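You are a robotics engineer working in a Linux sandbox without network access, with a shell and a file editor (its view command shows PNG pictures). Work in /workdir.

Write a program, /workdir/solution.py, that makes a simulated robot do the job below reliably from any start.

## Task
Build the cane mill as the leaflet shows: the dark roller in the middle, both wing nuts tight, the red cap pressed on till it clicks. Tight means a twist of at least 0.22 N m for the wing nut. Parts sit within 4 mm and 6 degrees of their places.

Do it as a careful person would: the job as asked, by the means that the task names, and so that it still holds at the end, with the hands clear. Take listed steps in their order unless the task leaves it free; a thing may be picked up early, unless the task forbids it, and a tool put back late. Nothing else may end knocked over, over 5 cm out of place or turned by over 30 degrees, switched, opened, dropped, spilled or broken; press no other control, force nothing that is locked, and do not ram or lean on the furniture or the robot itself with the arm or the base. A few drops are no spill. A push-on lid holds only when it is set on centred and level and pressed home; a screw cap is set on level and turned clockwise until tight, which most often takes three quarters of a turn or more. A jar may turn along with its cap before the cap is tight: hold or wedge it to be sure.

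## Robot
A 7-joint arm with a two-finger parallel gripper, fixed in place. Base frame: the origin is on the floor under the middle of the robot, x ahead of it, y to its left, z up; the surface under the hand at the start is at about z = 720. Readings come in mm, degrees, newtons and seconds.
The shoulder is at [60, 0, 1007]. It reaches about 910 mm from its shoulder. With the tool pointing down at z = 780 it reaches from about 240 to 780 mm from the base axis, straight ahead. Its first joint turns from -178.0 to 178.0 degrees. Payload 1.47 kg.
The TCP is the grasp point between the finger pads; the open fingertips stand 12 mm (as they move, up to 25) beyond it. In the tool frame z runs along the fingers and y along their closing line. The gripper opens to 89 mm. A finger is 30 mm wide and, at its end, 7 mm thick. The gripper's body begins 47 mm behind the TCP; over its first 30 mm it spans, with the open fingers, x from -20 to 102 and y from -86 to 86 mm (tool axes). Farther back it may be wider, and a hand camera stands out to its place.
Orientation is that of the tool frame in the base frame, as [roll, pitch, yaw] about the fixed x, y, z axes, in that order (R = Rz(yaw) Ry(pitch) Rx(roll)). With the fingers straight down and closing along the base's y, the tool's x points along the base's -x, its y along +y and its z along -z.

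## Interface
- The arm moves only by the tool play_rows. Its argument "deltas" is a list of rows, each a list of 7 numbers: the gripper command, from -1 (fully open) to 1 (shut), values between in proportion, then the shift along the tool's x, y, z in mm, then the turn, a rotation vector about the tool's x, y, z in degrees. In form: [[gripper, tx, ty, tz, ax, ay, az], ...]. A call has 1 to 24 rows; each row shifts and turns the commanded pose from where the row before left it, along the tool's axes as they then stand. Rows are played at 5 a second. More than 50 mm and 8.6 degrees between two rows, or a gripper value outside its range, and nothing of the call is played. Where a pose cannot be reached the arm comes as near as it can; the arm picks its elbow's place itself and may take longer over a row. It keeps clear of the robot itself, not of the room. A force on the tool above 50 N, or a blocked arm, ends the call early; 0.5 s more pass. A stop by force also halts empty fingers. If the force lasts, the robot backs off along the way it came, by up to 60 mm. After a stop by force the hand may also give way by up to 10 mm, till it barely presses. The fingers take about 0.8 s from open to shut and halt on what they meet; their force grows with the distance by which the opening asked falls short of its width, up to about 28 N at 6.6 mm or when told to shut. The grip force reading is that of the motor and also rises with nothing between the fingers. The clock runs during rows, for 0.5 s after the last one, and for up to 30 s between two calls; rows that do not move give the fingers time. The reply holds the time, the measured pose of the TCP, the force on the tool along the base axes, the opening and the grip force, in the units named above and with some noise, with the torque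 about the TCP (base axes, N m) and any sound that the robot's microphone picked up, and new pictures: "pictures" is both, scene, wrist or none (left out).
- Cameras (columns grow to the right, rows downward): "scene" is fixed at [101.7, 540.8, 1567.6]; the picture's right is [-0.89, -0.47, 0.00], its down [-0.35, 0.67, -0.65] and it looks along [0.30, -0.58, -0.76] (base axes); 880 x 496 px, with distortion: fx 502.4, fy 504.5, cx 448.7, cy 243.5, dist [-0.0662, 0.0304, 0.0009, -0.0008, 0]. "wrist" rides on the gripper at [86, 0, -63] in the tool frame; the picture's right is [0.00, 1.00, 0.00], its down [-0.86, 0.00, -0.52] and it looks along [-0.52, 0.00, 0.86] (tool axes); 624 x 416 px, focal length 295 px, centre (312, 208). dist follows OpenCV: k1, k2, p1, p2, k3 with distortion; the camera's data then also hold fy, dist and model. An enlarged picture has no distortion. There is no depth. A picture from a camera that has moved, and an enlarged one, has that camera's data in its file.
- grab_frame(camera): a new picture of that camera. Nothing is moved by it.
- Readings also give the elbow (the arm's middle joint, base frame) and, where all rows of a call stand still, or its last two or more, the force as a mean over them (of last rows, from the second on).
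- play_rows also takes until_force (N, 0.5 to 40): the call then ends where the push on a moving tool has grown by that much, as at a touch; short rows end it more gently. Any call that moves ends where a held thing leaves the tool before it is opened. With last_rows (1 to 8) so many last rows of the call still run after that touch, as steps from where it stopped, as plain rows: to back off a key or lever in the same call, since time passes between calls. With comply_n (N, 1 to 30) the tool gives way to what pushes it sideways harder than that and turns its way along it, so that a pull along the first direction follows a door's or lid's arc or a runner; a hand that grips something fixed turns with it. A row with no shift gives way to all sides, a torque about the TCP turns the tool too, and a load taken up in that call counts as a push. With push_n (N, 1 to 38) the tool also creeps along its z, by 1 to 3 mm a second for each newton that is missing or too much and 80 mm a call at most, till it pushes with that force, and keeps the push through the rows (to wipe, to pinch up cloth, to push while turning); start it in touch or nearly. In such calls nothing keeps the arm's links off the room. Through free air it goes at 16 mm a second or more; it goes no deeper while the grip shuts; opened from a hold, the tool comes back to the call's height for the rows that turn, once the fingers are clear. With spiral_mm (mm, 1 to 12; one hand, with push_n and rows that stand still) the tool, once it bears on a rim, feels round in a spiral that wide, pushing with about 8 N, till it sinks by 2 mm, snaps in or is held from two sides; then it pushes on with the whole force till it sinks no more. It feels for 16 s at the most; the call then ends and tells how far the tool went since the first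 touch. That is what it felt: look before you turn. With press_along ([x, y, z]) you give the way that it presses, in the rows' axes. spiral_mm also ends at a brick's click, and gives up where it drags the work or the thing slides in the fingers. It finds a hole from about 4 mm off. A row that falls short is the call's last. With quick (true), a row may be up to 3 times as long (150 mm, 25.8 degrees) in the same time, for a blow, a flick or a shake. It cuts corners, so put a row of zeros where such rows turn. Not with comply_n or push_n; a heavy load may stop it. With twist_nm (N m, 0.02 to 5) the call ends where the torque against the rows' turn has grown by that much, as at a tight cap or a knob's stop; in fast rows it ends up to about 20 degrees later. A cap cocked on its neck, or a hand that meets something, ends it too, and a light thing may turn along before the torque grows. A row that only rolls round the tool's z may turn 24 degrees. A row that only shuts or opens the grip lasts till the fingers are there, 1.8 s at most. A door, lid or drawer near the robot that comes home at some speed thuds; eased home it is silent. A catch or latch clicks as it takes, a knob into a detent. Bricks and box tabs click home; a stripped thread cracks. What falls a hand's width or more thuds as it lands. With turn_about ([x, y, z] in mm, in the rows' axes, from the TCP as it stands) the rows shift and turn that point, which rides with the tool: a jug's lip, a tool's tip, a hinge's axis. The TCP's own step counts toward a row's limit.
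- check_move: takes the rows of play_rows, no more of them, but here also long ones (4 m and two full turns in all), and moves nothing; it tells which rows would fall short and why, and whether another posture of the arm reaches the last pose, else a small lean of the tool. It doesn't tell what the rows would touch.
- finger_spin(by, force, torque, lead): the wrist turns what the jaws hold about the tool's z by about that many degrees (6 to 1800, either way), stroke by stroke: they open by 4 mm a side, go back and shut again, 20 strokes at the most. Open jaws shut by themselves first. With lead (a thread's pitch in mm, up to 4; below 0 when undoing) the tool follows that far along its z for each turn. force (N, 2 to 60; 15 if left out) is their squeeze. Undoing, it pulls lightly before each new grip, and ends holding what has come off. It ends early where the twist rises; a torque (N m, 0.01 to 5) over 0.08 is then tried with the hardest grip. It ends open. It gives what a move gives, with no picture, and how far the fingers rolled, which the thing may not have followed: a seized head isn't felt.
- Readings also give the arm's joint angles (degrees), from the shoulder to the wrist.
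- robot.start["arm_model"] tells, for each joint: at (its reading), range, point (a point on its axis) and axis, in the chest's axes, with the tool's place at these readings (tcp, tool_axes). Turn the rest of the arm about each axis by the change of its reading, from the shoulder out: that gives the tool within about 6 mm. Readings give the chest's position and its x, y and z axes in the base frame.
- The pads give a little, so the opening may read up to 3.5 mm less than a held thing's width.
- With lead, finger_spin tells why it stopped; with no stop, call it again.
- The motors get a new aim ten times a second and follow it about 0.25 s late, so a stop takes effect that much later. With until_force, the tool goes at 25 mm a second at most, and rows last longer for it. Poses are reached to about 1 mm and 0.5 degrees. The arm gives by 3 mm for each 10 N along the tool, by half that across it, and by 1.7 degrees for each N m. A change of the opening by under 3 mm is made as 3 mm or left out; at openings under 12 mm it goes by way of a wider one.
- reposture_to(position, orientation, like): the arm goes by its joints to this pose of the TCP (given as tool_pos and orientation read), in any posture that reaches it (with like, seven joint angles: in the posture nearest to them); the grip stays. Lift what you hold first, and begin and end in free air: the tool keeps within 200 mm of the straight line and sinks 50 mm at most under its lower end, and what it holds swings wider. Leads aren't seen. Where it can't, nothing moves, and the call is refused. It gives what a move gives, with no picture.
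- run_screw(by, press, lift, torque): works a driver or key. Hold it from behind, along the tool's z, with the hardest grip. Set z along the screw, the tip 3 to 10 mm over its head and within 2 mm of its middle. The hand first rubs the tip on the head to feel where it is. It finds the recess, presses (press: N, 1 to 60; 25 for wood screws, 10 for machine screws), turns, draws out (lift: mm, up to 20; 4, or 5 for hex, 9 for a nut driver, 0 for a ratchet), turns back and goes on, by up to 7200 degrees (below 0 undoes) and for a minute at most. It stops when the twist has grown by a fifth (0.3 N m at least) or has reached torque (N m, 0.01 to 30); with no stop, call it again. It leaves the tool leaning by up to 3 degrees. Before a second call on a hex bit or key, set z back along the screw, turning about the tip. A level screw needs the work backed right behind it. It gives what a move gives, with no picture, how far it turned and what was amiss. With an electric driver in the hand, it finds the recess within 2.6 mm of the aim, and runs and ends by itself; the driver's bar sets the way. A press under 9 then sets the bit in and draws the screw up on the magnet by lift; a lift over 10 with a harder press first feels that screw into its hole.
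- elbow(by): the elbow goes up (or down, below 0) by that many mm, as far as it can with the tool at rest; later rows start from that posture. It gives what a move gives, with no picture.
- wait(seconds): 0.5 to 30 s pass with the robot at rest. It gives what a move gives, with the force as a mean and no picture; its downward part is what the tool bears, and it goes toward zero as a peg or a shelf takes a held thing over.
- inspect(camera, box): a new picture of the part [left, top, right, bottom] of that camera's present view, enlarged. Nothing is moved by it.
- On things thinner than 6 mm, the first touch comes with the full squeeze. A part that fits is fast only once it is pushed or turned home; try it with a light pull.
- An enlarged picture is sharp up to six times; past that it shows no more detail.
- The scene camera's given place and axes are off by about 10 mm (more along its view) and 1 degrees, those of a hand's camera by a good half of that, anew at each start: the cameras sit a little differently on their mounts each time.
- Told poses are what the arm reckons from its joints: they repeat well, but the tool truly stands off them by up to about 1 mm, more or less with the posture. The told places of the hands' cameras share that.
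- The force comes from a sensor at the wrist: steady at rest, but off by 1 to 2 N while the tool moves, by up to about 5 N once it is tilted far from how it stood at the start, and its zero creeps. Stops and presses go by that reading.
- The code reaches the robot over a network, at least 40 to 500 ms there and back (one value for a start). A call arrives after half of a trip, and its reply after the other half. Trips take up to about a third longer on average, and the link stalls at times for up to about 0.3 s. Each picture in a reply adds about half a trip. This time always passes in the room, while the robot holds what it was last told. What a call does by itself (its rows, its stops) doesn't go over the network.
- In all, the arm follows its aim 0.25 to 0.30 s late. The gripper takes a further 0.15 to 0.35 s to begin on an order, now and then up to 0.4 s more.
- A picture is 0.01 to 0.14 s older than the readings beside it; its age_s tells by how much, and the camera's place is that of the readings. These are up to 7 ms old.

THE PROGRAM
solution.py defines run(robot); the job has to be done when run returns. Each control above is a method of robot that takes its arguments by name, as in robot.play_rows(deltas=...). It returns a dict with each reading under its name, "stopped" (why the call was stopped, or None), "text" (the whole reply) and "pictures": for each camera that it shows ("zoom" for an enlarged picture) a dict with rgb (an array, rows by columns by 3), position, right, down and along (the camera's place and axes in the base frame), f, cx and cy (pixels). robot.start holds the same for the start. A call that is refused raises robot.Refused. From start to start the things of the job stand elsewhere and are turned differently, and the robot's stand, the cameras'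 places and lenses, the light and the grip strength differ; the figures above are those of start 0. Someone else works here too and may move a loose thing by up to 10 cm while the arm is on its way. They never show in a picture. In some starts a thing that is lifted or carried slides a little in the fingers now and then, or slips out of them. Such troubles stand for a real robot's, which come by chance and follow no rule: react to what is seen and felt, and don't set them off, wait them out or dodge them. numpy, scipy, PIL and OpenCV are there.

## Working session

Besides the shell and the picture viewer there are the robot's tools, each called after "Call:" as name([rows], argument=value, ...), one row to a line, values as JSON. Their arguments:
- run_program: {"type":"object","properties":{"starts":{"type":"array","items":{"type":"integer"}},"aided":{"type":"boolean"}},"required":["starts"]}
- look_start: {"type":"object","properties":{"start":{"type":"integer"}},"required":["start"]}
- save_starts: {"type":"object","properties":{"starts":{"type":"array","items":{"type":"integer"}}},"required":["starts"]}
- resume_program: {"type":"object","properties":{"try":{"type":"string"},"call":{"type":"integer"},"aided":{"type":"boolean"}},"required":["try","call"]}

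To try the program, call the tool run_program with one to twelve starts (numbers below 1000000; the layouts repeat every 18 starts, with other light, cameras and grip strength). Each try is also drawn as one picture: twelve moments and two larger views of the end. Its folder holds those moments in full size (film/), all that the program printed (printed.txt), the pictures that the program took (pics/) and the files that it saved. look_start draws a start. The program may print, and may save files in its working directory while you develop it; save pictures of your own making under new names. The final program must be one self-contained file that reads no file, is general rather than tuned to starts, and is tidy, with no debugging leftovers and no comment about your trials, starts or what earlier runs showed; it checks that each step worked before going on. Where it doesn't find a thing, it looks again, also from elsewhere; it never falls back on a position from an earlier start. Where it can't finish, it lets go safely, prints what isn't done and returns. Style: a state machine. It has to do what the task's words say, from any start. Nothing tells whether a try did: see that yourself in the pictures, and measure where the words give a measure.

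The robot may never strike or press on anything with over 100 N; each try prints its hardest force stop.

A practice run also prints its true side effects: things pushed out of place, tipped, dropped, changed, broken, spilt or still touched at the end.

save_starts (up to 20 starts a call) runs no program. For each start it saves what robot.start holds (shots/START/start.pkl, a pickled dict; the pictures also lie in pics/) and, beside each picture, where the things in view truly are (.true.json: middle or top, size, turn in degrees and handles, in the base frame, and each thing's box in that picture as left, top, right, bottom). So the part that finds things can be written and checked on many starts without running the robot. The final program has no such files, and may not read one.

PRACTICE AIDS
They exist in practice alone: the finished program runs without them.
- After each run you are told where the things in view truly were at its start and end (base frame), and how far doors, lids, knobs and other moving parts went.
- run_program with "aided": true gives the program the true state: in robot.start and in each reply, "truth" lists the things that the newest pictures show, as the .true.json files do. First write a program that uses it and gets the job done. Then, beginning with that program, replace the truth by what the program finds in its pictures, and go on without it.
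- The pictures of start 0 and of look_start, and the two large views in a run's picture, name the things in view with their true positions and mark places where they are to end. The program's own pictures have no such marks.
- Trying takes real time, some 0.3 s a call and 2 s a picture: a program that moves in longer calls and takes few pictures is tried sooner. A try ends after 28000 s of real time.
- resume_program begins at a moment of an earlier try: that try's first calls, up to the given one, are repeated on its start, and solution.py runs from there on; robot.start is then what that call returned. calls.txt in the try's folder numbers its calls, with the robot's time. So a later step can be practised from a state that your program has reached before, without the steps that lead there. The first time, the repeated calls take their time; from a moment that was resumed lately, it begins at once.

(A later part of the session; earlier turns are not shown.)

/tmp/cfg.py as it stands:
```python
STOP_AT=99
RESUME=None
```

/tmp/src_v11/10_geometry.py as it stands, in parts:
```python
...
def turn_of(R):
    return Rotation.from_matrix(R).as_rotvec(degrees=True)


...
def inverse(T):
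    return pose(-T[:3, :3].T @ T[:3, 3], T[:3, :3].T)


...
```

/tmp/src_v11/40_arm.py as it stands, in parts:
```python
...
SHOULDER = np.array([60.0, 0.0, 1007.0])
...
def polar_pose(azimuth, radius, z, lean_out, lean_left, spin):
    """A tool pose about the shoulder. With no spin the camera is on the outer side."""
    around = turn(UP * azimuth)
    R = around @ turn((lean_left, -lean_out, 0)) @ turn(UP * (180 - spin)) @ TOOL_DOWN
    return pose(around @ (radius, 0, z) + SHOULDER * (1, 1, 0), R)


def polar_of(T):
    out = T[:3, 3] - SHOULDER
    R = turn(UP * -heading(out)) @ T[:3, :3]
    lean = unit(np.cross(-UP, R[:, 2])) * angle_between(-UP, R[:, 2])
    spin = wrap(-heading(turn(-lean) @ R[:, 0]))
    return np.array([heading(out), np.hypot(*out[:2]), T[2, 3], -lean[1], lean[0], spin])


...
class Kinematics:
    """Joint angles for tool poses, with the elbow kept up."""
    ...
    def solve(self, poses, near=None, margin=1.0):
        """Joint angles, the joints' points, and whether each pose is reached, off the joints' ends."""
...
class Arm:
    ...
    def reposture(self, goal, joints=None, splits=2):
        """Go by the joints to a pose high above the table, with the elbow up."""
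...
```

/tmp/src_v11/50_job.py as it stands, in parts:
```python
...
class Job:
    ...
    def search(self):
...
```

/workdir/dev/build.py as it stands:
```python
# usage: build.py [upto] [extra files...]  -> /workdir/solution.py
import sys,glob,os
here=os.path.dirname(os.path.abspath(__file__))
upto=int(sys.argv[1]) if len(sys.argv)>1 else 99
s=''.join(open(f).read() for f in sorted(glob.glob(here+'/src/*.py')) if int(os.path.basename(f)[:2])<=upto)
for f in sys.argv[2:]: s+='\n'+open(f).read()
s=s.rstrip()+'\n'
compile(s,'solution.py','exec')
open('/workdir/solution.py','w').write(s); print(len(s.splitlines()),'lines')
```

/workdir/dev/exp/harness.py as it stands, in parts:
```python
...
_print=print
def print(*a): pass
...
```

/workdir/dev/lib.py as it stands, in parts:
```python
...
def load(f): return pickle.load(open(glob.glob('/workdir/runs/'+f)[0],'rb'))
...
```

View /workdir/runs/048_start119/film.png

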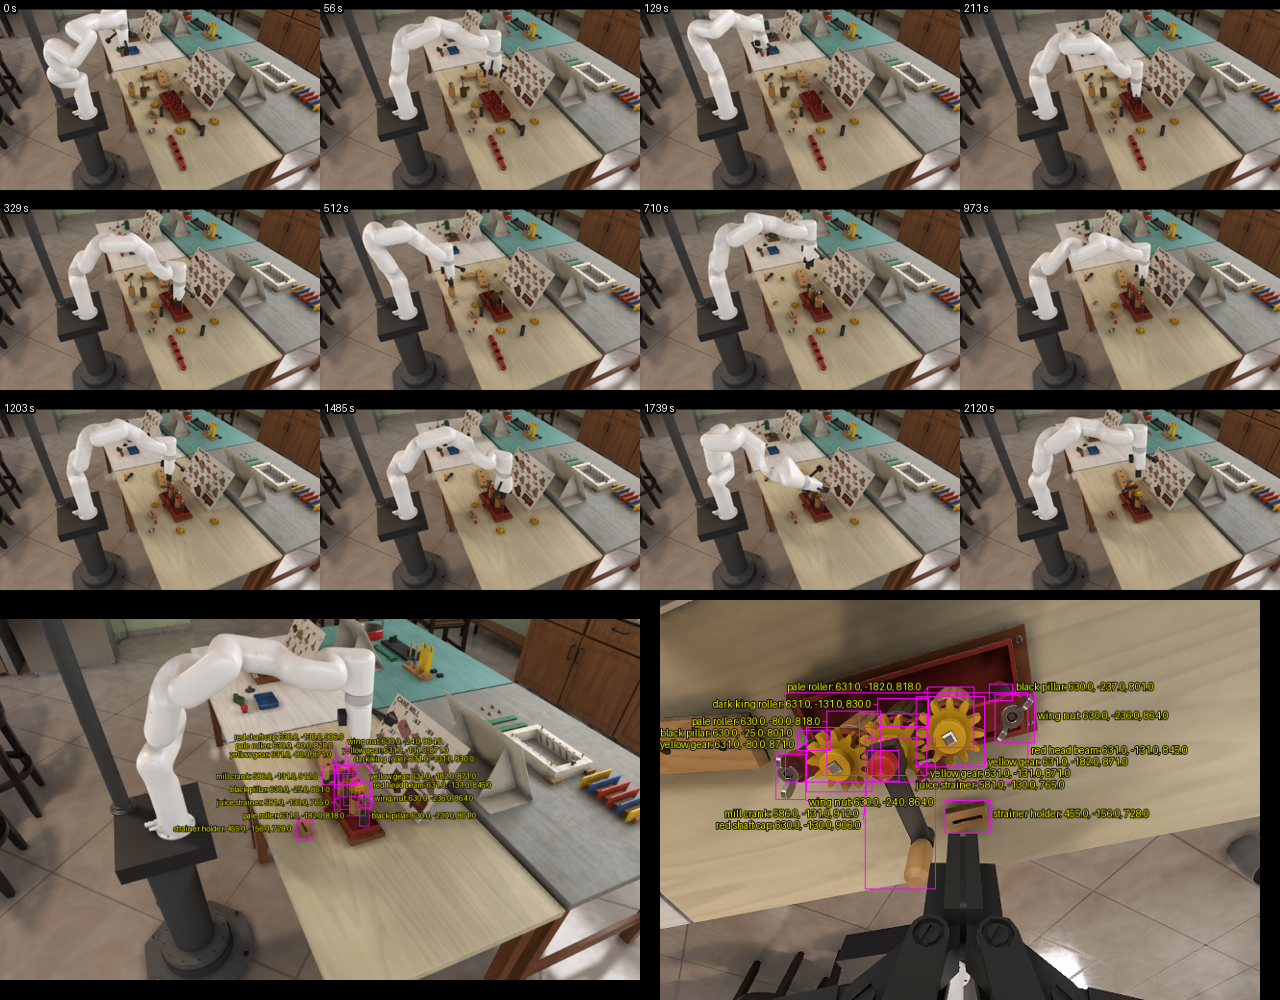

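```bash
cd /workdir/dev; awk '$1>=860 && $1<=900' ../runs/048_start119/log.txt | cut -c1-420; grep -n "way \|plan\|hold" ../runs/048_start119/log.txt | awk -F: '$1>990 && $1<1060' | cut -c1-200; cat dbuild.py | head -150
```

```text
  861 t1720 rows 4r z0 -> at [572.8 -95.2 997.5] e[0.3 0.4 0.1] F [-0.4 0.6 -0.2] Mz -0.02 w 34.00 
  862 fit gear s 0.81 d(tool) [1.2 -0.5 -0.7] rot [0.3 -0.7 0.2]
862 [2904s] CHOOSE right gear
862 [2910s] LOCATE right gear
  863 t1730 rows 3r z0 -> at [573. -95.2 997.7] e[0.5 0.4 0.3] F [-0.1 0.6 -0.1] Mz -0.01 w 88.80 
  864 t1733 reposture_to -> at [659.2 -202.7 992.9] F [-0.8 0.6 -0.3] Mz -0.01 w 88.80 
  866 review gear0.86 moved []
  867 t1739 reposture_to -> at [597.8 -266. 999.] F [0. 0.2 -0.1] Mz -0.05 w 88.80 
  868 t1742 rows 12r z223 -> at [797.6 -363.6 847.8] e[-0.1 1. -0.2] F [-0.1 0.2 -0.4] Mz -0.04 w 88.80 
  869 fit gear s 0.84 d(tool) [-0.4 0.5 -0.5] rot [-0.1 -0.1 0.1]
  869 fit gear s 0.92 d(tool) [-0.2 0.1 -0.3] rot [0.1 0. -0.1]
869 [2934s] PICK right gear
  870 t1745 rows 3r z0 -> at [797.6 -363.7 848.2] e[-0.1 0.9 0.2] F [-0.1 0.2 -0.] Mz -0.07 w 43.20 
  871 t1746 rows 1r z-1 -> at [796.3 -364.6 848.2] e[-0.3 0.3 0.1] F [-0.2 0.5 0.] Mz -0.08 w 43.20 
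  872 t1750 rows 13r z49 {uf: 8} -> at [796.5 -364.2 758.1] e[-0.1 0.7 0.] F [-0.2 0.3 0.1] Mz -0.05 w 43.20 
  873 t1752 rows 3r z0 -> at [796.4 -364.2 758.1] e[-0.2 0.7 0.] F [-0. 0.3 0.1] Mz -0.06 w 26.80 
873 [2946s] SET_DOWN right gear
  874 t1758 rows 24r z-259 -> part [-158.5 -65.6 43.5] yaw -165.1 tilt 0.1 e[-0.5 0.1 0.2] F [0.1 0.2 -1.4] Mz -0.04 w 26.80 
  875 t1763 rows 18r z95 -> part [-165.9 277.3 25.6] yaw -164.8 tilt 0.5 e[-15.5 -14.7 5.7] F [-0.1 0.4 -2.] Mz -0.07 w 26.80 out of reach, approached as far as the arm can: row 14 (row 14: the arm would meet the robots body; short by 8.0 mm and 0.0 degrees)
875 TROUBLE in set_down: there is no free way for the arm
875 [2964s] RECOVER right gear
  876 t1765 rows 4r z0 -> part [-166. 277.2 26.3] yaw -164.8 tilt 0.5 e[-0.1 -0.1 0.7] F [-0. 0.3 -1.9] Mz -0.06 w 26.80 
876 [2967s] LAY_DOWN right gear
  877 t1767 rows 21r z-116 {uf: 10} -> part [-165.4 277.2 35.8] yaw -164.8 tilt 0.5 e[0.5 -0.1 -199.3] F [0. 0.1 -1.7] Mz -0.02 w 26.80 out of reach, approached as far as the arm can: row 2 (row 2: the arm would meet the robots body; short by 10.0 mm and 0.0 degrees)
  878 t1768 rows 15r z41 {uf: 4} -> part [-165.8 276.8 20.8] yaw -164.9 tilt 0.5 e[-0.4 -0.3 59.] F [0. 0.3 -1.9] Mz -0.05 w 26.80 out of reach, approached as far as the arm can: row 4 (row 4: the arm would meet the robots body; short by 5.0 mm and 0.0 degrees)
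  879 t1770 rows 3r z0 -> at [454.4 143.3 779.] e[0. -0.1 0.] F [0.1 0.3 -0.4] Mz -0.06 w 34.00 
  880 t1772 rows 22r z-118 {uf: 10} -> at [454.7 143.3 780.6] e[0.3 -0.1 -212.7] F [0. 0. 0.] Mz -0.02 w 34.00 out of reach, approached as far as the arm can: row 1 (row 1: the arm would meet the robots body; short by 9.0 mm and 0.0 degrees)
880 [2977s] SEARCH right gear
  881 t1774 rows 3r z0 -> at [454.6 143.4 780.5] e[-0.1 0.1 -0.1] F [-0. 0.2 0.] Mz -0.04 w 88.80 
  882 t1776 reposture_to -> at [431.7 88.8 753.5] F [-0.4 -0.1 2.4] Mz -0.03 w 89.20 stops so far: 1, the hardest at 55 N | stopped: the force on the tool passed its limit at 55 N (the readings are from after the stop)
882 TROUBLE in search: a move over the table was stopped (the force on the tool passed its limit at 55 N (the readings are from after the stop); the commanded pose is now the measured one)
882 [2981s] RECOVER right gear
  883 t1779 rows 10r z-196 -> at [430.4 86.5 1008.3] e[-1.3 -2.3 -0.6] F [0.2 0.4 0.] Mz -0.03 w 88.80 stops so far: 1, the hardest at 55 N
883 [2984s] SURVEY right gear
  884 t1780 rows 3r z0 -> at [430.5 86.7 1008.3] e[-1.2 -2.1 -0.6] F [0.3 0.3 0.1] Mz -0.02 w 88.80 stops so far: 1, the hardest at 55 N
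  885 t1784 reposture_to -> at [400.4 -365.8 1149.5] F [-0.6 0.9 -0.8] Mz -0.04 w 88.80 stops so far: 1, the hardest at 55 N
  891 t1788 reposture_to -> at [532.3 -164. 1150.] F [-0.5 0.3 -0.3] Mz -0.03 w 88.80 stops so far: 1, the hardest at 55 N
  897 t1791 reposture_to -> at [553.9 78.3 1149.9] F [-0.2 0.2 -0.2] Mz -0.03 w 88.80 stops so far: 1, the hardest at 55 N
1003:  plan gear [505.2 -71.8 731.]@0 build=True g0 hc0.0 c0.2 lean 0/0 spin 87/67 to [630.4 -79.6 898.4]
1018:  way low 16 z [78 125 162 215 251 251 251]
1032:  plan gear [808.1 -361.8 731.]@0 build=False g0 hc1.6 c8.7 lean 57/57 spin -41/6 to [469.8 158.5 758.1]
1047:  way low 40 z [63 163 219 190 81 81 66 64]
1050:875 TROUBLE in set_down: there is no free way for the arm
# usage: dbuild.py stop_at [snapshot|-] [extra files]
import sys,subprocess,base64,os
os.chdir('/workdir/dev')
snap=sys.argv[2] if len(sys.argv)>2 and sys.argv[2]!='-' else None
open('/tmp/cfg.py','w').write(f"STOP_AT={sys.argv[1]}\nRESUME={base64.b64encode(open(snap,'rb').read()) if snap else None!r}\n")
subprocess.run(['python','build.py','99','/tmp/cfg.py','exp/harness.py',*sys.argv[3:]])
```

```bash
cd /workdir/dev; awk '$1>=1016 && $1<=1042' ../runs/048_start119/log.txt | cut -c1-420
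```

```text
  1016 review stra0.96 moved []
1016 [3242s] CHOOSE crank
1016 [3244s] LOCATE crank
  1017 t1982 reposture_to -> at [472.8 7.6 993.6] F [0.4 0. -0.2] Mz 0.01 w 88.40 stops so far: 1, the hardest at 55 N
  1019 review cran0.81 moved []
  1020 t1985 reposture_to -> at [419.8 24.6 1000.7] F [0.1 0.3 -0.2] Mz -0.05 w 88.40 stops so far: 1, the hardest at 55 N
  1021 t1989 rows 8r z113 -> at [419.9 25.3 840.3] e[0.1 -0.1 -0.2] F [0. 0.2 -0.6] Mz -0.04 w 88.40 stops so far: 1, the hardest at 55 N
  1022 fit crank s 0.72 d(tool) [0.1 -0.2 -0.] rot [0. 0. -0.2]
  1022 fit crank s 0.79 d(tool) [0.3 -0. -0.2] rot [-0.9 1.2 -0.7]
  1022 fit crank s 0.76 d(tool) [-0.8 0.1 4.9] rot [-1.5 0.1 -0.9]
  1022 fit crank s 0.64 d(tool) [-1.9 -0.2 8.] rot [1.2 -3.8 1.5]
  1022 fit crank s 0.77 d(tool) [0. -0.1 0.] rot [0.1 0. -0.1]
1022 [3259s] PICK crank
  1023 t1992 rows 3r z0 -> at [419.9 25.3 840.3] e[0.1 -0.1 -0.2] F [-0.1 0.1 -0.3] Mz -0.03 w 37.60 stops so far: 1, the hardest at 55 N
  1024 t1993 rows 1r z-0 -> at [420.1 25.2 840.] e[0.4 -0.4 -0.6] F [0. 0.5 -0.4] Mz -0.08 w 37.60 stops so far: 1, the hardest at 55 N
  1025 t1998 rows 13r z62 {uf: 8} -> at [419.7 25.2 750.8] e[-0. -0.4 0.1] F [0. 0.3 -0.4] Mz -0.05 w 37.60 stops so far: 1, the hardest at 55 N
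  1026 t2000 rows 3r z0 -> at [419.7 25.3 750.9] e[-0. -0.3 0.2] F [-0.1 0.3 -0.4] Mz -0.07 w 22.00 stops so far: 1, the hardest at 55 N
1026 [3271s] SET_DOWN crank
  1027 t2003 rows 24r z-45 -> part [-176.5 273.3 57.1] yaw -69.2 tilt 86.5 e[-25.5 -107.7 -27.3] F [-0.1 0.2 -1.3] Mz -0.04 w 22.00 out of reach, approached as far as the arm can: row 10 (row 10: the arm would meet the robots body; short by 10.0 mm and 7.0 degrees) | stops so far: 1, the hardest at 55 N
  1028 t2006 rows 9r z-33 -> part [-16.9 297.8 268.9] yaw -69.2 tilt 86.6 e[-0.1 -0.1 -0.3] F [0. 0.2 -1.1] Mz -0.03 w 22.00 stops so far: 1, the hardest at 55 N
1029 reposture_to REFUSED it found no way there; nothing moved
1030 reposture_to REFUSED it found no way there; nothing moved
  1031 t2009 reposture_to -> part [22.1 295. 315.3] yaw -37.0 tilt 85.2 F [0.2 0.3 -0.9] Mz -0.06 w 22.00 stops so far: 1, the hardest at 55 N
1032 reposture_to REFUSED it found no way there; nothing moved
  1033 t2014 rows 8r z-25 -> part [-11.7 344. 331.9] yaw 53.2 tilt 63.0 e[-0.1 -0.2 -0.1] F [0.3 0.1 -1.] Mz -0.02 w 22.00 stops so far: 1, the hardest at 55 N
  1034 t2016 reposture_to -> part [-130. 280. 253.2] yaw 104.9 tilt 0.2 F [0.6 0. -0.9] Mz 0.00 w 22.00 stops so far: 1, the hardest at 55 N
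  1035 t2019 rows 9r z159 -> part [-129.7 280.4 28.7] yaw 105.1 tilt 0.4 e[-0.1 0.5 -0.2] F [0.5 0.1 -1.4] Mz -0.02 w 22.00 stops so far: 1, the hardest at 55 N
  1036 fit crank s 0.68 d(tool) [-2. -0.8 -0.5] rot [0.5 -4.1 0.4]
  1037 t2020 rows 1r z15 -> part [-129.6 280.2 8.2] yaw 104.7 tilt 0.0 e[0.4 0.5 0.2] F [0.3 -0.1 -1.] Mz 0.00 w 22.00 stops so far: 1, the hardest at 55 N
  1038 t2022 rows 9r z8 {uf: 3} -> part [-129.2 280. 0.9] yaw 104.8 tilt 0.4 F [0.4 0.2 0.2] Mz -0.02 w 22.00 stops so far: 1, the hardest at 55 N | @7: touch
  1039 t2024 rows 3r z0 -> at [460.6 229.4 770.8] e[0.3 0.2 0.3] F [0.3 0.2 -0.1] Mz -0.02 w 28.80 stops so far: 1, the hardest at 55 N
  1040 t2026 rows 9r z-177 -> at [459.5 229.5 1005.1] e[-0.7 0.3 0.] F [0.4 0.8 0.1] Mz -0.07 w 28.80 stops so far: 1, the hardest at 55 N
1040 [3314s] CHOOSE crank
1040 [3314s] LOCATE crank
  1041 t2028 rows 3r z0 -> at [460.2 229.4 1005.2] e[-0. 0.2 0.1] F [0.2 0.2 -0.2] Mz -0.02 w 88.40 stops so far: 1, the hardest at 55 N
  1042 t2032 reposture_to -> at [477.4 250.3 992.8] F [0.3 0.5 -0.4] Mz -0.05 w 88.40 stops so far: 1, the hardest at 55 N
```

```bash
cd /workdir/dev; cat exp/e_sing.py; cat exp/harness.py; cat build.py; python - <<'E'
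import pickle
st=pickle.load(open('/workdir/shots/11/start.pkl','rb')); print(st['arm_model']); print(st['chest position'])
E
```

```text
CASES=[[[-140.0, 532.1, 788.0, -0.0, -0.0, 88.3], [-110.0, 457.3, 792.4, 59.7, 6.4, -6.2]], [[-124.9, 456.4, 787.2, 56.8, 4.9, -4.9], [-125.1, 478.4, 798.2, -3.0, -0.1, -2.0]], [[-125.3, 456.1, 787.2, 56.4, 8.2, -8.3], [-124.7, 478.4, 798.2, -3.0, 0.3, 4.9]], [[-140.0, 387.0, 785.0, 0.0, 0.0, -130.6], [-110.0, 459.9, 790.9, 60.0, -0.0, 0.0]], [[-125.1, 480.5, 787.2, -0.7, 0.0, -148.9], [-124.9, 459.8, 790.9, 60.0, 2.1, -2.0]], [[-133.3, 451.5, 789.6, 54.2, 17.7, -18.1], [-116.7, 490.3, 792.1, -33.0, -1.7, -2.9]], [[-140.0, 584.9, 810.2, -17.4, -7.8, -160.8], [-110.0, 517.7, 829.8, -44.5, -6.9, -8.9]], [[-124.9, 548.6, 793.4, 22.0, 24.8, 139.2], [-125.1, 540.8, 828.0, 56.9, -3.0, 3.1]], [[-126.2, 400.8, 794.4, 1.0, 33.1, 78.7], [-123.8, 368.6, 823.1, 55.6, 12.5, -12.7]], [[-110.0, 495.4, 794.6, 24.9, -21.6, -143.5], [-140.0, 471.9, 792.5, 56.9, 3.1, -3.1]], [[-110.0, 376.0, 785.0, -0.0, 0.0, 162.8], [-140.0, 479.9, 790.9, 59.9, 3.2, -3.1]], [[-110.0, 300.0, 785.0, 0.0, -0.0, -7.1], [-140.0, 480.5, 790.9, 55.9, -21.9, 21.4]], [[-110.0, 300.0, 789.6, -1.3, -33.0, -87.8], [-140.0, 478.9, 798.5, 26.8, -2.9, 6.1]], [[-125.4, 467.4, 790.7, -1.9, 6.8, 135.6], [-124.6, 465.3, 794.8, 35.0, -0.0, 0.0]], [[-140.0, 300.0, 785.0, 0.0, -0.0, -63.8], [-110.0, 459.9, 790.9, 59.9, 3.2, -3.1]], [[-133.6, 356.3, 789.6, 32.0, 8.1, 165.7], [-116.4, 458.9, 798.5, 27.0, 1.4, -3.1]], [[-125.3, 468.1, 787.2, 55.7, 12.1, -12.3], [-124.7, 478.3, 798.2, -3.0, -0.4, -6.9]], [[-140.0, 300.0, 785.0, 0.0, 0.0, -91.1], [-110.0, 459.9, 790.9, 59.7, 6.4, -6.1]], [[-129.3, 300.0, 785.0, 0.0, 0.0, -162.8], [-120.7, 459.9, 790.9, 59.7, 6.4, -6.1]], [[-125.3, 456.7, 787.2,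 56.5, 7.2, -7.3], [-124.7, 478.4, 798.2, -3.0, 0.3, 4.9]]]
def EXPERIMENT(j):
    arm=j.arm; arm.set_jaws(40)
    arm.reposture(polar_pose(-70,450,1100,0,0,0)); arm.reposture(polar_pose(-125,450,1100,0,0,0))
    f=open('sing.txt','w')
    for a,b in CASES:
        A,B=polar_pose(*a),polar_pose(*b)
        top=shifted(A,UP*200)
        arm.reposture(top); arm.move(A,rest=1)
        f.write(f'case {np.array(a)} -> {np.array(b)}\n  q0 {arm.joints.round()}\n')
        path=round_about(A,B); t0=arm.reply['clock']; worst=0; elbow=2000
        for k in range(0,len(path),4):
            s=arm.follow(path[k:k+4]); worst=max(worst,arm.miss(arm.aim)[0]); elbow=min(elbow,arm.reply['elbow'][2])
            f.write(f'     {arm.joints.round()} {s or ""}\n')
            if s: break
        f.write(f'  end {arm.joints.round()} mine {arm.kinematics.solve([B])[0][0].round()} t {arm.reply["clock"]-t0:.1f}/{len(path)*.25:.1f} worst {worst:.1f} elbow {elbow:.0f} {s or ""}\n'); f.flush()
        s=arm.move(shifted(arm.aim,UP*200)); f.write(f'  up {arm.joints.round()} {s or ""}\n')
# ---- dev harness
MAX_TROUBLE=8
import re,pickle,time,base64,traceback
np.set_printoptions(precision=1,suppress=True,linewidth=200)
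KINDS={k.name:k for k in (MILL,SHEET,*LOOSE_KINDS)}
class H: n=0; job=None; f=None; t0=0; quiet=0; before=None; sups=None
def log(*a):
    H.f.write(re.sub(r'(?<=[^ ]) +',' ',' '.join(f'{x:.2f}' if isinstance(x,float) else str(x) for x in a)).replace('[ ','[').replace(' ]',']').replace("'",'').replace('until_force','uf')+'\n'); H.f.flush()
class Spy:
    def __init__(s,r): s._r=r; s.start=r.start; s.Refused=r.Refused
    def __getattr__(s,name):
        f=getattr(s._r,name)
        def g(**k):
            H.n+=1
            try: r=f(**k)
            except s.Refused as e: log(H.n,name,'REFUSED',e); raise
            if name in('inspect','grab_frame'): return r
            if name=='check_move': return r
            if r['stopped']: H.stops.write(f'{H.n} {r["stopped"]}\n'); H.stops.flush()
            o={a:b for a,b in k.items() if a not in('deltas','position','orientation','like')}
            extra=''
            if 'deltas' in k:
                d=np.array(k['deltas']); extra=f'{len(d)}r z{d[:,3].sum():.0f}'
            j=H.job; rel=''
            if j is not None and j.mill is not None and j.grasp is not None:
                R=Rotation.from_euler("xyz", r["orientation"], degrees=True).as_matrix()
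                P=inverse(j.mill.pose)@pose(r['tool_pos'],R)@j.grasp; rel=f'part {P[:3,3]} yaw {heading(P[:3,0]):.1f} tilt {angle_between(P[:3,2],UP):.1f}'
            else: rel=f"at {np.array(r['tool_pos'])}"
            if j is not None and 'deltas' in k and not r['stopped'] and 'push_n' not in k:
                A=j.arm.aim
                for x in k['deltas']: A=A@pose(x[1:4],turn(x[4:]))
                rel+=f" e{np.array(r['tool_pos'])-A[:3,3]}"
            T=[l for l in r['text'].split('\n') if l and not any(l.startswith(x) for x in('clock','tool_pos','orientation','contact_force','wrist_torque','width','grip_force','joint angles','elbow','chest','truth','joints allow','mean force'))]
            T=[re.sub(r'; the commanded pose.*','',l).replace('the force on the tool changed by as much as was asked','touch').replace('stopped in row ','@').replace('the tool went since the first touch','went') for l in T]
            log(f'  {H.n} t{r["clock"]:.0f}',name.replace('play_rows','rows'),extra,o or '','->',rel,'F',np.array(r.get('mean force',r['contact_force'])),'Mz %.2f'%r['wrist_torque'][2],'w',r['width'],' | '.join(T)[:330])
            return r
        return g
def overlay(view,items,name):
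    im=view.rgb.copy()
    for sh,T,col,others in items:
        p,d=view.outline(sh,T,others,most=3000)
        for u in view.project(apply(T,p)): cv2.circle(im,(int(round(u[0]*16)),int(round(u[1]*16))),9,col,-1,cv2.LINE_AA,4)
    cv2.imwrite(f'ov_{H.n:04d}_{name}.jpg',im[...,::-1],[cv2.IMWRITE_JPEG_QUALITY,92])
_fit=fit_pose
def fit_pose(views,shape,T,spread,others=(),*a,**k):
    P,s=_fit(views,shape,T,spread,others,*a,**k)
    name=next((k.name for k in KINDS.values() if k.shape is shape),'x').replace(' ','_')
    if H.sups is not None: H.sups.append((name,s))
    if not H.quiet:
        R=views[0].tool[:3,:3]; T=H.before if H.before is not None else T; H.before=None
        log(f'  {H.n} fit {name} s {s:.2f} d(tool) {R.T@(apply(P,shape.middle)-apply(T,shape.middle))} rot {R.T@turn_of(P[:3,:3]@T[:3,:3].T)}')
        overlay(views[-1],[(shape,P,(0,255,0),others)],name)
    return P,s
def hinted(name,f):
    m=getattr(Job,name)
    def g(s,*a,**k):
        H.before=f(s,*a)
        return m(s,*a,**k)
    setattr(Job,name,g)
hinted('refit',lambda s,t,*a:t.pose); hinted('check',lambda s:s.goal); hinted('refit_grasp',lambda s:s.held); hinted('on_shaft',lambda s:pose((*s.goal[:2,3],TABLE+32.3),s.goal[:3,:3]))
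_fm=Job.moved
def moved(s,views,near=None):
    H.quiet+=1; H.sups=[]
    r=_fm(s,views,near); H.quiet-=1
    if H.sups: log(f'  {H.n} review',' '.join(f'{n[:4]}{v:.2f}' for n,v in sorted(H.sups,key=lambda x:x[1])[:3]),'moved',[(t.kind.name,t.middle) for t in r])
    H.sups=None
    return r
Job.moved=moved
_rate=Finder.rate
def rate(s,*a,**k):
    r=_rate(s,*a,**k); H.rated+=r; return r
Finder.rate=rate; H.rated=[]
_fmi=Job.take_stock
def take_stock(s,views,near=None):
    old=list(s.world.things); H.rated=[]; r=_fmi(s,views,near); new=[t for t in s.world.things if t not in old]; sc={id(t):x for x,t in H.rated}
    log('  found',[f'{t.kind.name} {t.middle}@{t.tilt:.0f} s{sc[id(t)]:.2f}' for t in new] if len(new)<6 else f'{len(new)} min {min(sc[id(t)] for t in new):.2f}','missing',[k.name for k in s.world.missing()],'leads',[p.round() for p in s.leads])
    if len(views)<10: pickle.dump(dict(snap=snapshot(s),near=near,new=[s.world.things.index(t) for t in new],views=pack(views)),open(f'search{H.n}.pkl','wb'))
    return r
Job.take_stock=take_stock
_lw=World.low_way
def low_way(s,a,b,*r):
    p=_lw(s,a,b,*r); log('  way','HIGH' if p is None else f'low {len(p)} z',*([] if p is None else [np.array([T[2,3]-TABLE for T in p[2::max(1,len(p)//8)]]).round().astype(int)])); return p
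World.low_way=low_way
def lean(T): return angle_between(T[:3,2],-UP)
def pack(v): return [dict(rgb=cv2.imencode('.png',x.rgb)[1],f=x.f,centre=x.centre,tool=x.tool,opening=x.opening) for x in v]
def quiet(f):
    def g(*a,**k):
        H.quiet+=1
        try: return f(*a,**k)
        finally: H.quiet-=1
    return g
Finder.find=quiet(Finder.find); calibrate=quiet(calibrate); find_leaflet=quiet(find_leaflet)
_sweep=Job.sweep
def sweep(s):
    v=_sweep(s)
    pickle.dump(pack(v),open(f'sweep{s.sweeps}.pkl','wb'))
    return v
Job.sweep=sweep
def snapshot(j):
    w=j.world
    return dict(things=[(t.kind.name,t.pose,t.built_in) for t in w.things],built=[w.things.index(t) for t in j.built],table=w.table,hue=j.hue,he=j.arm.hand_eye,n=H.n,sweeps=j.sweeps,jaws=j.arm.jaws,
                start={k:(v if k!='pictures' else {'wrist':{**v['wrist'],'rgb':np.zeros((416,624,0),np.uint8)}}) for k,v in j.arm.robot.start.items() if k in('arm_model','chest position','pictures')})
def restore(j,d):
    w=j.world; w.things=[Thing(KINDS[n],T,b) for n,T,b in d['things']]; j.built=[w.things[i] for i in d['built']]
    w.table=d['table']; j.hue=d['hue']; j.arm.hand_eye=d['he']; H.n=d['n']; j.sweeps=d['sweeps']; j.mill=w.all(MILL)[0]; j.arm.jaws=d['jaws']
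def traced(name):
    f=getattr(Job,name)
    def g(s):
        if name=='choose':
            pickle.dump(snapshot(s),open(f'snap_{H.n}.pkl','wb'))
            if len(s.built)>=STOP_AT: return State.DONE
        log(f'{H.n} [{time.time()-H.t0:.0f}s] {name.upper()}',s.steps[min(len(s.built),len(s.steps)-1)].name)
        try: r=f(s)
        except Trouble as e:
            log(f'{H.n} TROUBLE in {name}:',e)
            if len(s.troubles)>=MAX_TROUBLE: raise SystemError(str(e))
            raise
        if name=='survey':
            log('  he',s.arm.hand_eye[:3,3]-NOMINAL_HAND_EYE[:3,3],'mill',s.mill.pose[:3,3],heading(s.mill.pose[:3,0]))
        if name=='choose' and r is State.LOCATE:
            p=s.plan; h=p.hold
            log(f'  plan {p.thing.kind.name} {p.thing.middle}@{p.thing.tilt:.0f} build={s.building} g{"ROUGH%.0f"%h.grip.width if h.rough else p.thing.kind.grips.index(h.grip)} hc{h.cost:.1f} c{p.cost:.1f} lean {lean(p.pick):.0f}/{lean(p.drop):.0f} spin {polar_of(p.pick)[5]:.0f}/{polar_of(p.drop)[5]:.0f} to {p.drop[:3,3]}')
        return r
    setattr(Job,name,g)
for st in State:
    if hasattr(Job,st.name.lower()): traced(st.name.lower())
_print=print
def print(*a): pass
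def run(robot):
    H.f=open('log.txt','w'); H.stops=open('stops.txt','w'); H.t0=time.time(); cv2.setNumThreads(1)
    spy=Spy(robot); d=pickle.loads(base64.b64decode(RESUME)) if RESUME else None
    if d: spy.start={**robot.start,**d['start']}
    j=H.job=Job(spy)
    if d: restore(j,d)
    try:
        if 'EXPERIMENT' in globals(): EXPERIMENT(j)
        else: j.run(State.CHOOSE if d else State.SURVEY)
    except Exception as e:
        log(traceback.format_exc() if not isinstance(e,Trouble) else ''); _print('ENDED',repr(e))
    _print(f'built {len(j.built)} calls {H.n} real {time.time()-H.t0:.0f}s cpu {time.process_time():.0f}s')
# usage: build.py [upto] [extra files...]  -> /workdir/solution.py
import sys,glob,os
here=os.path.dirname(os.path.abspath(__file__))
upto=int(sys.argv[1]) if len(sys.argv)>1 else 99
s=''.join(open(f).read() for f in sorted(glob.glob(here+'/src/*.py')) if int(os.path.basename(f)[:2])<=upto)
for f in sys.argv[2:]: s+='\n'+open(f).read()
s=s.rstrip()+'\n'
compile(s,'solution.py','exec')
open('/workdir/solution.py','w').write(s); print(len(s.splitlines()),'lines')
{'at': [-54.47, -15.33, 0.04, 121.1, 0.01, 74.12, 125.7], 'range': [[-175.0, 175.0], [-116.0, 118.0], [-175.0, 175.0], [-3.0, 181.0], [-175.0, 175.0], [-95.0, 178.0], [-175.0, 175.0]], 'point': [[60.0, 0.0, 0.0], [60.0, 0.0, 0.0], [15.0, 63.0, 282.6], [44.4, 21.9, 296.5], [248.4, -263.4, 278.0], [248.4, -263.4, 278.0], [292.7, -325.4, 181.1]], 'axis': [[0.0, 0.0, 1.0], [0.8138, 0.5812, 0.0], [-0.1537, 0.2151, 0.9644], [0.8134, 0.5817, -0.0002], [0.5597, -0.7828, -0.2718], [0.8135, 0.5816, 0.0], [0.0011, -0.0015, -1.0]], 'slides': [False, False, False, False, False, False, False], 'tcp': [292.9, -325.6, 31.3], 'tool_axes': [[-1.0, 0.0023, -0.0011], [0.0023, 1.0, -0.0015], [0.0011, -0.0015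, -1.0]]}
[-0.1, -0.1, 1006.9]
```

```bash
cd /workdir/dev; cat > exp/e_self.py <<'E'
def EXPERIMENT(j):
    arm=j.arm; out=[]
    for az in (0,45):
        arm.reposture(polar_pose(az,500,1100,0,0,0)); A=arm.aim; pa=polar_of(A)
        for lo,ll,z,spin in itertools.product((0,20,35,45,57),(0,35),(760,850,1000),(0,90,180-15)):
            if az and (ll or spin) : continue
            if np.hypot(lo,ll)>62: continue
            P=[polar_pose(*p) for p in np.linspace(pa,(az,580,z,lo,ll,spin),5)[1:]]
            radii=np.arange(560,170,-20); P+=[polar_pose(az,r,z,lo,ll,spin) for r in radii]
            rows=[]; a=A
            for b in P:
                s=inverse(a)@b; rows.append([0.,*s[:3,3].round(2).tolist(),*turn_of(s[:3,:3]).round(3).tolist()]); a=b
            try: r=arm.robot.check_move(deltas=rows); t=r['text']; keys=list(r)
            except arm.robot.Refused as e: t='REFUSED '+str(e); keys=[]
            out.append(((az,lo,ll,z,spin),t))
    pickle.dump(out,open('self.pkl','wb')); _print(keys)
E
python dbuild.py 99 - exp/e_self.py
```

```text
2513 lines
```

Call:
resume_program(try="048_start119", call=1)

```text
start 119: the program ran to its end; ended at 26 s after 98 calls; force stops 0; side effects: none; picture: runs/049_start119/film.png
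truly, at the start (base frame, mm): pale roller middle [569.0, 267.0, 744.0], turned -103.0 degrees; brass bush middle [517.0, 118.0, 731.0], turned 133.0 degrees; brass bush middle [732.0, -26.0, 731.0], turned -105.0 degrees; brass bush middle [519.0, 257.0, 731.0], turned -105.0 degrees; black pillar middle [678.0, -424.0, 757.0], turned 17.0 degrees; brass bush middle [791.0, 206.0, 731.0], turned 138.0 degrees; brass bush middle [595.0, 407.0, 731.0], turned -169.0 degrees; brass bush middle [411.0, 220.0, 731.0], turned 116.0 degrees; dark king roller middle [460.0, 39.0, 798.0], turned -106.0 degrees; red head beam middle [484.0, -482.0, 726.0], turned -95.0 degrees; yellow gear middle [505.0, -71.0, 731.0], turned 174.0 degrees; yellow gear middle [570.0, -349.0, 731.0], turned -110.0 degrees; black pillar middle [510.0, -184.0, 757.0], turned 31.0 degrees; yellow gear middle [807.0, -362.0, 731.0], turned 105.0 degrees; mill crank middle [686.0, -335.0, 751.0], turned 99.0 degrees; juice strainer middle [455.0, -156.0, 744.0], turned -90.0 degrees
truly, at the end (base frame, mm): pale roller middle [569.0, 267.0, 744.0], turned -103.0 degrees; brass bush middle [517.0, 118.0, 731.0], turned 133.0 degrees; brass bush middle [732.0, -26.0, 731.0], turned -105.0 degrees; brass bush middle [519.0, 257.0, 731.0], turned -105.0 degrees; black pillar middle [678.0, -424.0, 757.0], turned 17.0 degrees; brass bush middle [791.0, 206.0, 731.0], turned 138.0 degrees; brass bush middle [595.0, 407.0, 731.0], turned -169.0 degrees; brass bush middle [411.0, 220.0, 731.0], turned 116.0 degrees; dark king roller middle [460.0, 39.0, 798.0], turned -106.0 degrees; red head beam middle [484.0, -482.0, 726.0], turned -95.0 degrees; yellow gear middle [505.0, -71.0, 731.0], turned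 174.0 degrees; yellow gear middle [570.0, -349.0, 731.0], turned -110.0 degrees; black pillar middle [510.0, -184.0, 757.0], turned 31.0 degrees; yellow gear middle [807.0, -362.0, 731.0], turned 105.0 degrees; mill crank middle [686.0, -335.0, 751.0], turned 99.0 degrees; juice strainer middle [455.0, -156.0, 744.0], turned -90.0 degrees
['stopped', 'text', 'would fall short', 'pictures']
built 0 calls 98 real 84s cpu 1s
```

```bash
cd /workdir/dev; cat > t_.py <<'E'
exec(open('/workdir/dev/lib.py').read())
import re
out=pickle.load(open('/workdir/runs/049_start119/self.pkl','rb'))
print(out[0][1][:900]); print(out[50][1][:900])
K=Kinematics(pickle.load(open('/workdir/shots/11/start.pkl','rb')))
for (az,lo,ll,z,spin),t in out:
    m=re.search(r'row (\d+): ([^;]*); short by ([\d.]+)',t)
    if not m: print((az,lo,ll,z,spin),t[:80]); continue
    n=int(m[1]); r=580-20*(n-4)+float(m[3])
    q,p,ok=K.solve([polar_pose(az,r,z,lo,ll,spin)],margin=0)
    w=p[0][5]-SHOULDER; w7=p[0][6]-SHOULDER
    print((az,lo,ll,z,spin),n,m[2][:40],'r',r,'q',q[0].round(),ok[0],'wrist %.0f %.0f | %.0f %.0f'%(np.hypot(*w[:2]),w[2],np.hypot(*w7[:2]),w7[2]))
E
python t_.py
```

```text
would fall short: row 23 (row 23: joint 4 at its end (1 is at the shoulder); short by 9.0 mm and 0.0 degrees; another posture of the arm reaches the last pose)
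would fall short: row 19, 20, 21, 22, 23, 24 (row 19: the arm would meet the robot's body; short by 15.0 mm and 0.0 degrees; no clear posture reaches the last pose from here; it does with the tool turned by [-6.0, 13.0, 6.0] degrees about the base axes)
(0, 0, 0, 760, 0) 23 joint 4 at its end (1 is at the shoulder r 209.0 q [  0. -23.   0. 181.   0.  22.   0.] False wrist 144 8 | 224 -86
(0, 0, 0, 760, 90) 24 the arm would meet the robot's body r 196.0 q [  0. -28.   0. 184.   0.  24.  90.] False wrist 143 21 | 227 -69
(0, 0, 0, 760, 165) 23 joint 4, 7 at its end (1 is at the shoul r 207.0 q [  0. -23.   0. 182.   0.  22. 165.] False wrist 144 10 | 224 -84
(0, 0, 0, 850, 0) every row is in reach
(0, 0, 0, 850, 90) every row is in reach
(0, 0, 0, 850, 165) every row is in reach
(0, 0, 0, 1000, 0) every row is in reach
(0, 0, 0, 1000, 90) every row is in reach
(0, 0, 0, 1000, 165) every row is in reach
(0, 0, 35, 760, 0) every row is in reach
(0, 0, 35, 760, 90) every row is in reach
(0, 0, 35, 760, 165) every row is in reach
(0, 0, 35, 850, 0) every row is in reach
(0, 0, 35, 850, 90) every row is in reach
(0, 0, 35, 850, 165) every row is in reach
(0, 0, 35, 1000, 0) every row is in reach
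(0, 0, 35, 1000, 90) every row is in reach
(0, 0, 35, 1000, 165) every row is in reach
(0, 20, 0, 760, 0) 23 joint 4, 6 at its end (1 is at the shoul r 209.0 q [  0. -61.  -0. 199.  -0.  20.   0.] False wrist 120 80 | 237 42
(0, 20, 0, 760, 90) 24 the arm would meet the robot's body r 195.0 q [  0. -64.   0. 199.  -0.  23.  90.] False wrist 120 80 | 236 36
(0, 20, 0, 760, 165) 19 the arm would meet the robot's body r 287.0 q [  0.  -4.   0. 180.   0. -16. 165.] False wrist 139 -38 | 245 -101
(0, 20, 0, 850, 0) 20 joint 4 at its end (1 is at the shoulder r 279.0 q [  0. -45.   0. 181.  -0.  23.   0.] False wrist 130 61 | 238 0
(0, 20, 0, 850, 90) 20 joint 4 at its end (1 is at the shoulder r 276.0 q [  0. -46.   0. 182.  -0.  24.  90.] False wrist 129 64 | 237 5
(0, 20, 0, 850, 165) 20 the arm would meet the robot's body r 275.0 q [  0. -47.   0. 182.  -0.  25. 165.] False wrist 128 66 | 236 6
(0, 20, 0, 1000, 0) every row is in reach
(0, 20, 0, 1000, 90) every row is in reach
(0, 20, 0, 1000, 165) 24 the arm would meet the robot's body r 185.0 q [  0. -73.   0. 165.  -0.  92. 165.] False wrist 144 163 | 174 43
(0, 20, 35, 760, 0) 23 the arm would meet the robot's body r 220.0 q [-28. -10.  -1. 175.  74.  42. -97.] True wrist 162 -13 | 191 -133
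(0, 20, 35, 760, 90) 22 the arm would meet the robot's body r 224.0 q [-27. -10.  -1. 175.  75.  42.  -7.] True wrist 165 -13 | 195 -133
(0, 20, 35, 760, 165) 22 the arm would meet the robot's body r 228.0 q [-27.  -9.  -1. 174.  75.  42.  68.] True wrist 169 -13 | 199 -133
(0, 20, 35, 850, 0) 23 the arm would meet the robot's body r 220.0 q [-36. -44.  -1. 179.  46.  61. -66.] True wrist 131 61 | 192 -42
(0, 20, 35, 850, 90) 23 the arm would meet the robot's body r 219.0 q [-36. -45.  -1. 179.  46.  61.  24.] False wrist 130 61 | 192 -41
(0, 20, 35, 850, 165) 22 the arm would meet the robot's body r 229.0 q [-34. -41.  -1. 178.  48.  59.  99.] True wrist 138 60 | 200 -43
(0, 20, 35, 1000, 0) every row is in reach
(0, 20, 35, 1000, 90) every row is in reach
(0, 20, 35, 1000, 165) 24 the arm would meet the robot's body r 190.0 q [-51. -67.  -2. 164.  36.  99. 114.] False wrist 146 170 | 182 69
(0, 35, 0, 760, 0) 21 the arm would meet the robot's body r 250.0 q [  0.  22.   0. 190.   0. -67.   0.] False wrist 108 -96 | 231 -109
(0, 35, 0, 760, 90) 21 the arm would meet the robot's body r 250.0 q [  0.  22.   0. 190.   0. -67.  90.] False wrist 108 -96 | 231 -109
(0, 35, 0, 760, 165) 21 the arm would meet the robot's body r 250.0 q [  0.  22.   0. 190.   0. -67. 165.] False wrist 108 -96 | 230 -109
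(0, 35, 0, 850, 0) 21 the arm would meet the robot's body r 249.0 q [  0. -71.   0. 199.  -0.  17.   0.] False wrist 120 80 | 239 49
(0, 35, 0, 850, 90) 21 the arm would meet the robot's body r 251.0 q [  0. -70.   0. 199.  -0.  16.  90.] False wrist 120 80 | 240 50
(0, 35, 0, 850, 165) 17 joint 4, 7 at its end (1 is at the shoul r 335.0 q [ -0. -24.   0. 182.  -0. -12. 165.] False wrist 144 12 | 263 -19
(0, 35, 0, 1000, 0) every row is in reach
(0, 35, 0, 1000, 90) every row is in reach
(0, 35, 0, 1000, 165) 23 the arm would meet the robot's body r 207.0 q [  0. -73.   0. 170.  -0.  95. 165.] False wrist 137 129 | 153 6
(0, 35, 35, 760, 0) every row is in reach
(0, 35, 35, 760, 90) 21 the arm would meet the robot's body r 249.0 q [-32.  -4.  -0. 175.  95.  48. -33.] True wrist 164 -30 | 187 -150
(0, 35, 35, 760, 165) 21 the arm would meet the robot's body r 250.0 q [-32.  -4.   0. 174.  95.  48.  42.] True wrist 165 -30 | 188 -150
(0, 35, 35, 850, 0) 19 the arm would meet the robot's body r 293.0 q [-25. -29.  -0. 175.  77.  47. -88.] True wrist 161 43 | 227 -60
(0, 35, 35, 850, 90) 19 the arm would meet the robot's body r 294.0 q [-25. -29.  -0. 174.  78.  47.   2.] True wrist 162 43 | 228 -60
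(0, 35, 35, 850, 165) 19 the arm would meet the robot's body r 295.0 q [-25. -29.  -0. 174.  78.  47.  76.] True wrist 163 43 | 229 -60
(0, 35, 35, 1000, 0) every row is in reach
(0, 35, 35, 1000, 90) every row is in reach
(0, 35, 35, 1000, 165) 24 the arm would meet the robot's body r 190.0 q [-71. -73.  -2. 171.  44. 109. 101.] False wrist 137 128 | 157 37
(0, 45, 0, 760, 0) 20 the arm would meet the robot's body r 283.0 q [  0.  45.  -0. 180.   0. -91.   0.] False wrist 62 -130 | 184 -142
(0, 45, 0, 760, 90) 19 the arm would meet the robot's body r 289.0 q [  0.  44.  -0. 180.   0. -88.  90.] False wrist 65 -129 | 188 -142
(0, 45, 0, 760, 165) 19 the arm would meet the robot's body r 284.0 q [  0.  45.  -0. 180.   0. -90. 165.] False wrist 62 -130 | 185 -142
(0, 45, 0, 850, 0) 19 the arm would meet the robot's body r 290.0 q [  0. -60.   0. 199.   0.  -6.   0.] False wrist 120 80 | 242 97
(0, 45, 0, 850, 90) 19 the arm would meet the robot's body r 290.0 q [  0. -60.   0. 199.   0.  -6.  90.] False wrist 120 80 | 242 97
(0, 45, 0, 850, 165) 19 the arm would meet the robot's body r 291.0 q [  0. -60.   0. 199.   0.  -6. 165.] False wrist 120 80 | 242 97
(0, 45, 0, 1000, 0) 22 joint 2, 4 at its end (1 is at the shoul r 241.0 q [  0. -73.   0. 172.  -0.  81.   0.] False wrist 139 135 | 181 19
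(0, 45, 0, 1000, 90) 22 joint 2, 4 at its end (1 is at the shoul r 241.0 q [  0. -73.   0. 172.  -0.  81.  90.] False wrist 139 135 | 181 19
(0, 45, 0, 1000, 165) 19 the arm would meet the robot's body r 285.0 q [  0. -73.   0. 171.  -0.  72. 165.] False wrist 139 136 | 193 25
(0, 45, 35, 760, 0) 24 the arm would meet the robot's body r 190.0 q [ -60.   -2.    0.  182.   83.   57. -142.] False wrist 138 -43 | 145 -159
(0, 45, 35, 760, 90) 21 the arm would meet the robot's body r 259.0 q [-39.   3.   1. 175. 102.  56. -49.] True wrist 160 -49 | 177 -165
(0, 45, 35, 760, 165) 21 the arm would meet the robot's body r 260.0 q [-39.   3.   1. 174. 103.  56.  26.] True wrist 161 -49 | 178 -165
(0, 45, 35, 850, 0) 20 the arm would meet the robot's body r 277.0 q [ -33.  -35.    0.  182.   86.   53. -101.] False wrist 139 39 | 209 -59
(0, 45, 35, 850, 90) 18 the arm would meet the robot's body r 310.0 q [-27. -25.   1. 175.  94.  49. -16.] True wrist 162 29 | 224 -76
(0, 45, 35, 850, 165) 18 the arm would meet the robot's body r 311.0 q [-27. -24.   1. 175.  94.  49.  59.] True wrist 163 29 | 225 -76
(0, 45, 35, 1000, 0) every row is in reach
(0, 45, 35, 1000, 90) every row is in reach
(0, 45, 35, 1000, 165) 24 the arm would meet the robot's body r 189.0 q [-89. -73.  -2. 175.  48. 119.  89.] False wrist 130 104 | 138 27
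(0, 57, 0, 760, 0) 18 the arm would meet the robot's body r 315.0 q [   0.   60.   -0.  172.    0. -109.    0.] False wrist 58 -172 | 179 -195
(0, 57, 0, 760, 90) 17 joint 6, 7 at its end (1 is at the shoul r 331.0 q [   0.   56.   -0.  170.    0. -103.   90.] False wrist 79 -175 | 202 -186
(0, 57, 0, 760, 165) 16 the arm would meet the robot's body r 360.0 q [  0.  52.  -0. 167.   0. -95. 165.] False wrist 111 -176 | 235 -170
(0, 57, 0, 850, 0) 16 the arm would meet the robot's body r 354.0 q [  0.  18.  -0. 181.   0. -75.   0.] False wrist 115 -87 | 237 -73
(0, 57, 0, 850, 90) 16 the arm would meet the robot's body r 354.0 q [  0.  18.  -0. 181.   0. -75.  90.] False wrist 115 -87 | 237 -73
(0, 57, 0, 850, 165) 16 the arm would meet the robot's body r 349.0 q [  0.  18.  -0. 181.   0. -76. 165.] False wrist 115 -87 | 237 -71
(0, 57, 0, 1000, 0) 23 the arm would meet the robot's body r 209.0 q [  0. -73.   0. 164.  -0. 121.   0.] False wrist 137 128 | 97 11
(0, 57, 0, 1000, 90) 23 the arm would meet the robot's body r 211.0 q [  0. -73.   0. 165.  -0. 120.  90.] False wrist 136 124 | 96 7
(0, 57, 0, 1000, 165) 20 the arm would meet the robot's body r 264.0 q [  0. -73.   0. 182.  -0.  71. 165.] False wrist 120 80 | 173 -32
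(45, 0, 0, 760, 0) 23 joint 4 at its end (1 is at the shoulder r 208.0 q [ 45. -23.   0. 181.   0.  22.   0.] False wrist 144 9 | 224 -85
(45, 0, 0, 850, 0) every row is in reach
(45, 0, 0, 1000, 0) every row is in reach
(45, 20, 0, 760, 0) 22 the arm would meet the robot's body r 237.0 q [ 45. -36.   0. 195.  -0.   1.   0.] False wrist 138 41 | 257 8
(45, 20, 0, 850, 0) 21 joint 4 at its end (1 is at the shoulder r 246.0 q [ 45. -60.   0. 187.  -0.  33.   0.] False wrist 120 80 | 226 16
(45, 20, 0, 1000, 0) every row is in reach
(45, 35, 0, 760, 0) 21 joint 1 at its end (1 is at the shoulder r 259.0 q [ 45.  21.   0. 188.   0. -65.   0.] False wrist 109 -94 | 231 -110
(45, 35, 0, 850, 0) 22 the arm would meet the robot's body r 233.0 q [ 45. -73.   0. 198.  -0.  21.   0.] False wrist 120 80 | 237 40
(45, 35, 0, 1000, 0) every row is in reach
(45, 45, 0, 760, 0) 20 the arm would meet the robot's body r 281.0 q [ 45.  46.   0. 180.   0. -91.   0.] False wrist 60 -131 | 183 -143
(45, 45, 0, 850, 0) 19 the arm would meet the robot's body r 287.0 q [ 45. -61.   0. 199.   0.  -5.   0.] False wrist 120 80 | 242 96
(45, 45, 0, 1000, 0) 22 joint 2, 4 at its end (1 is at the shoul r 241.0 q [ 45. -73.   0. 172.  -0.  81.   0.] False wrist 139 135 | 181 19
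(45, 57, 0, 760, 0) 16 joint 6 at its end (1 is at the shoulder r 361.0 q [ 45.  51.  -0. 166.   0. -95.   0.] False wrist 112 -176 | 236 -169
(45, 57, 0, 850, 0) 16 the arm would meet the robot's body r 355.0 q [ 45.  17.  -0. 180.   0. -75.   0.] False wrist 115 -87 | 238 -73
(45, 57, 0, 1000, 0) 23 the arm would meet the robot's body r 209.0 q [ 45. -73.   0. 164.  -0. 121.   0.] False wrist 137 128 | 97 11
```

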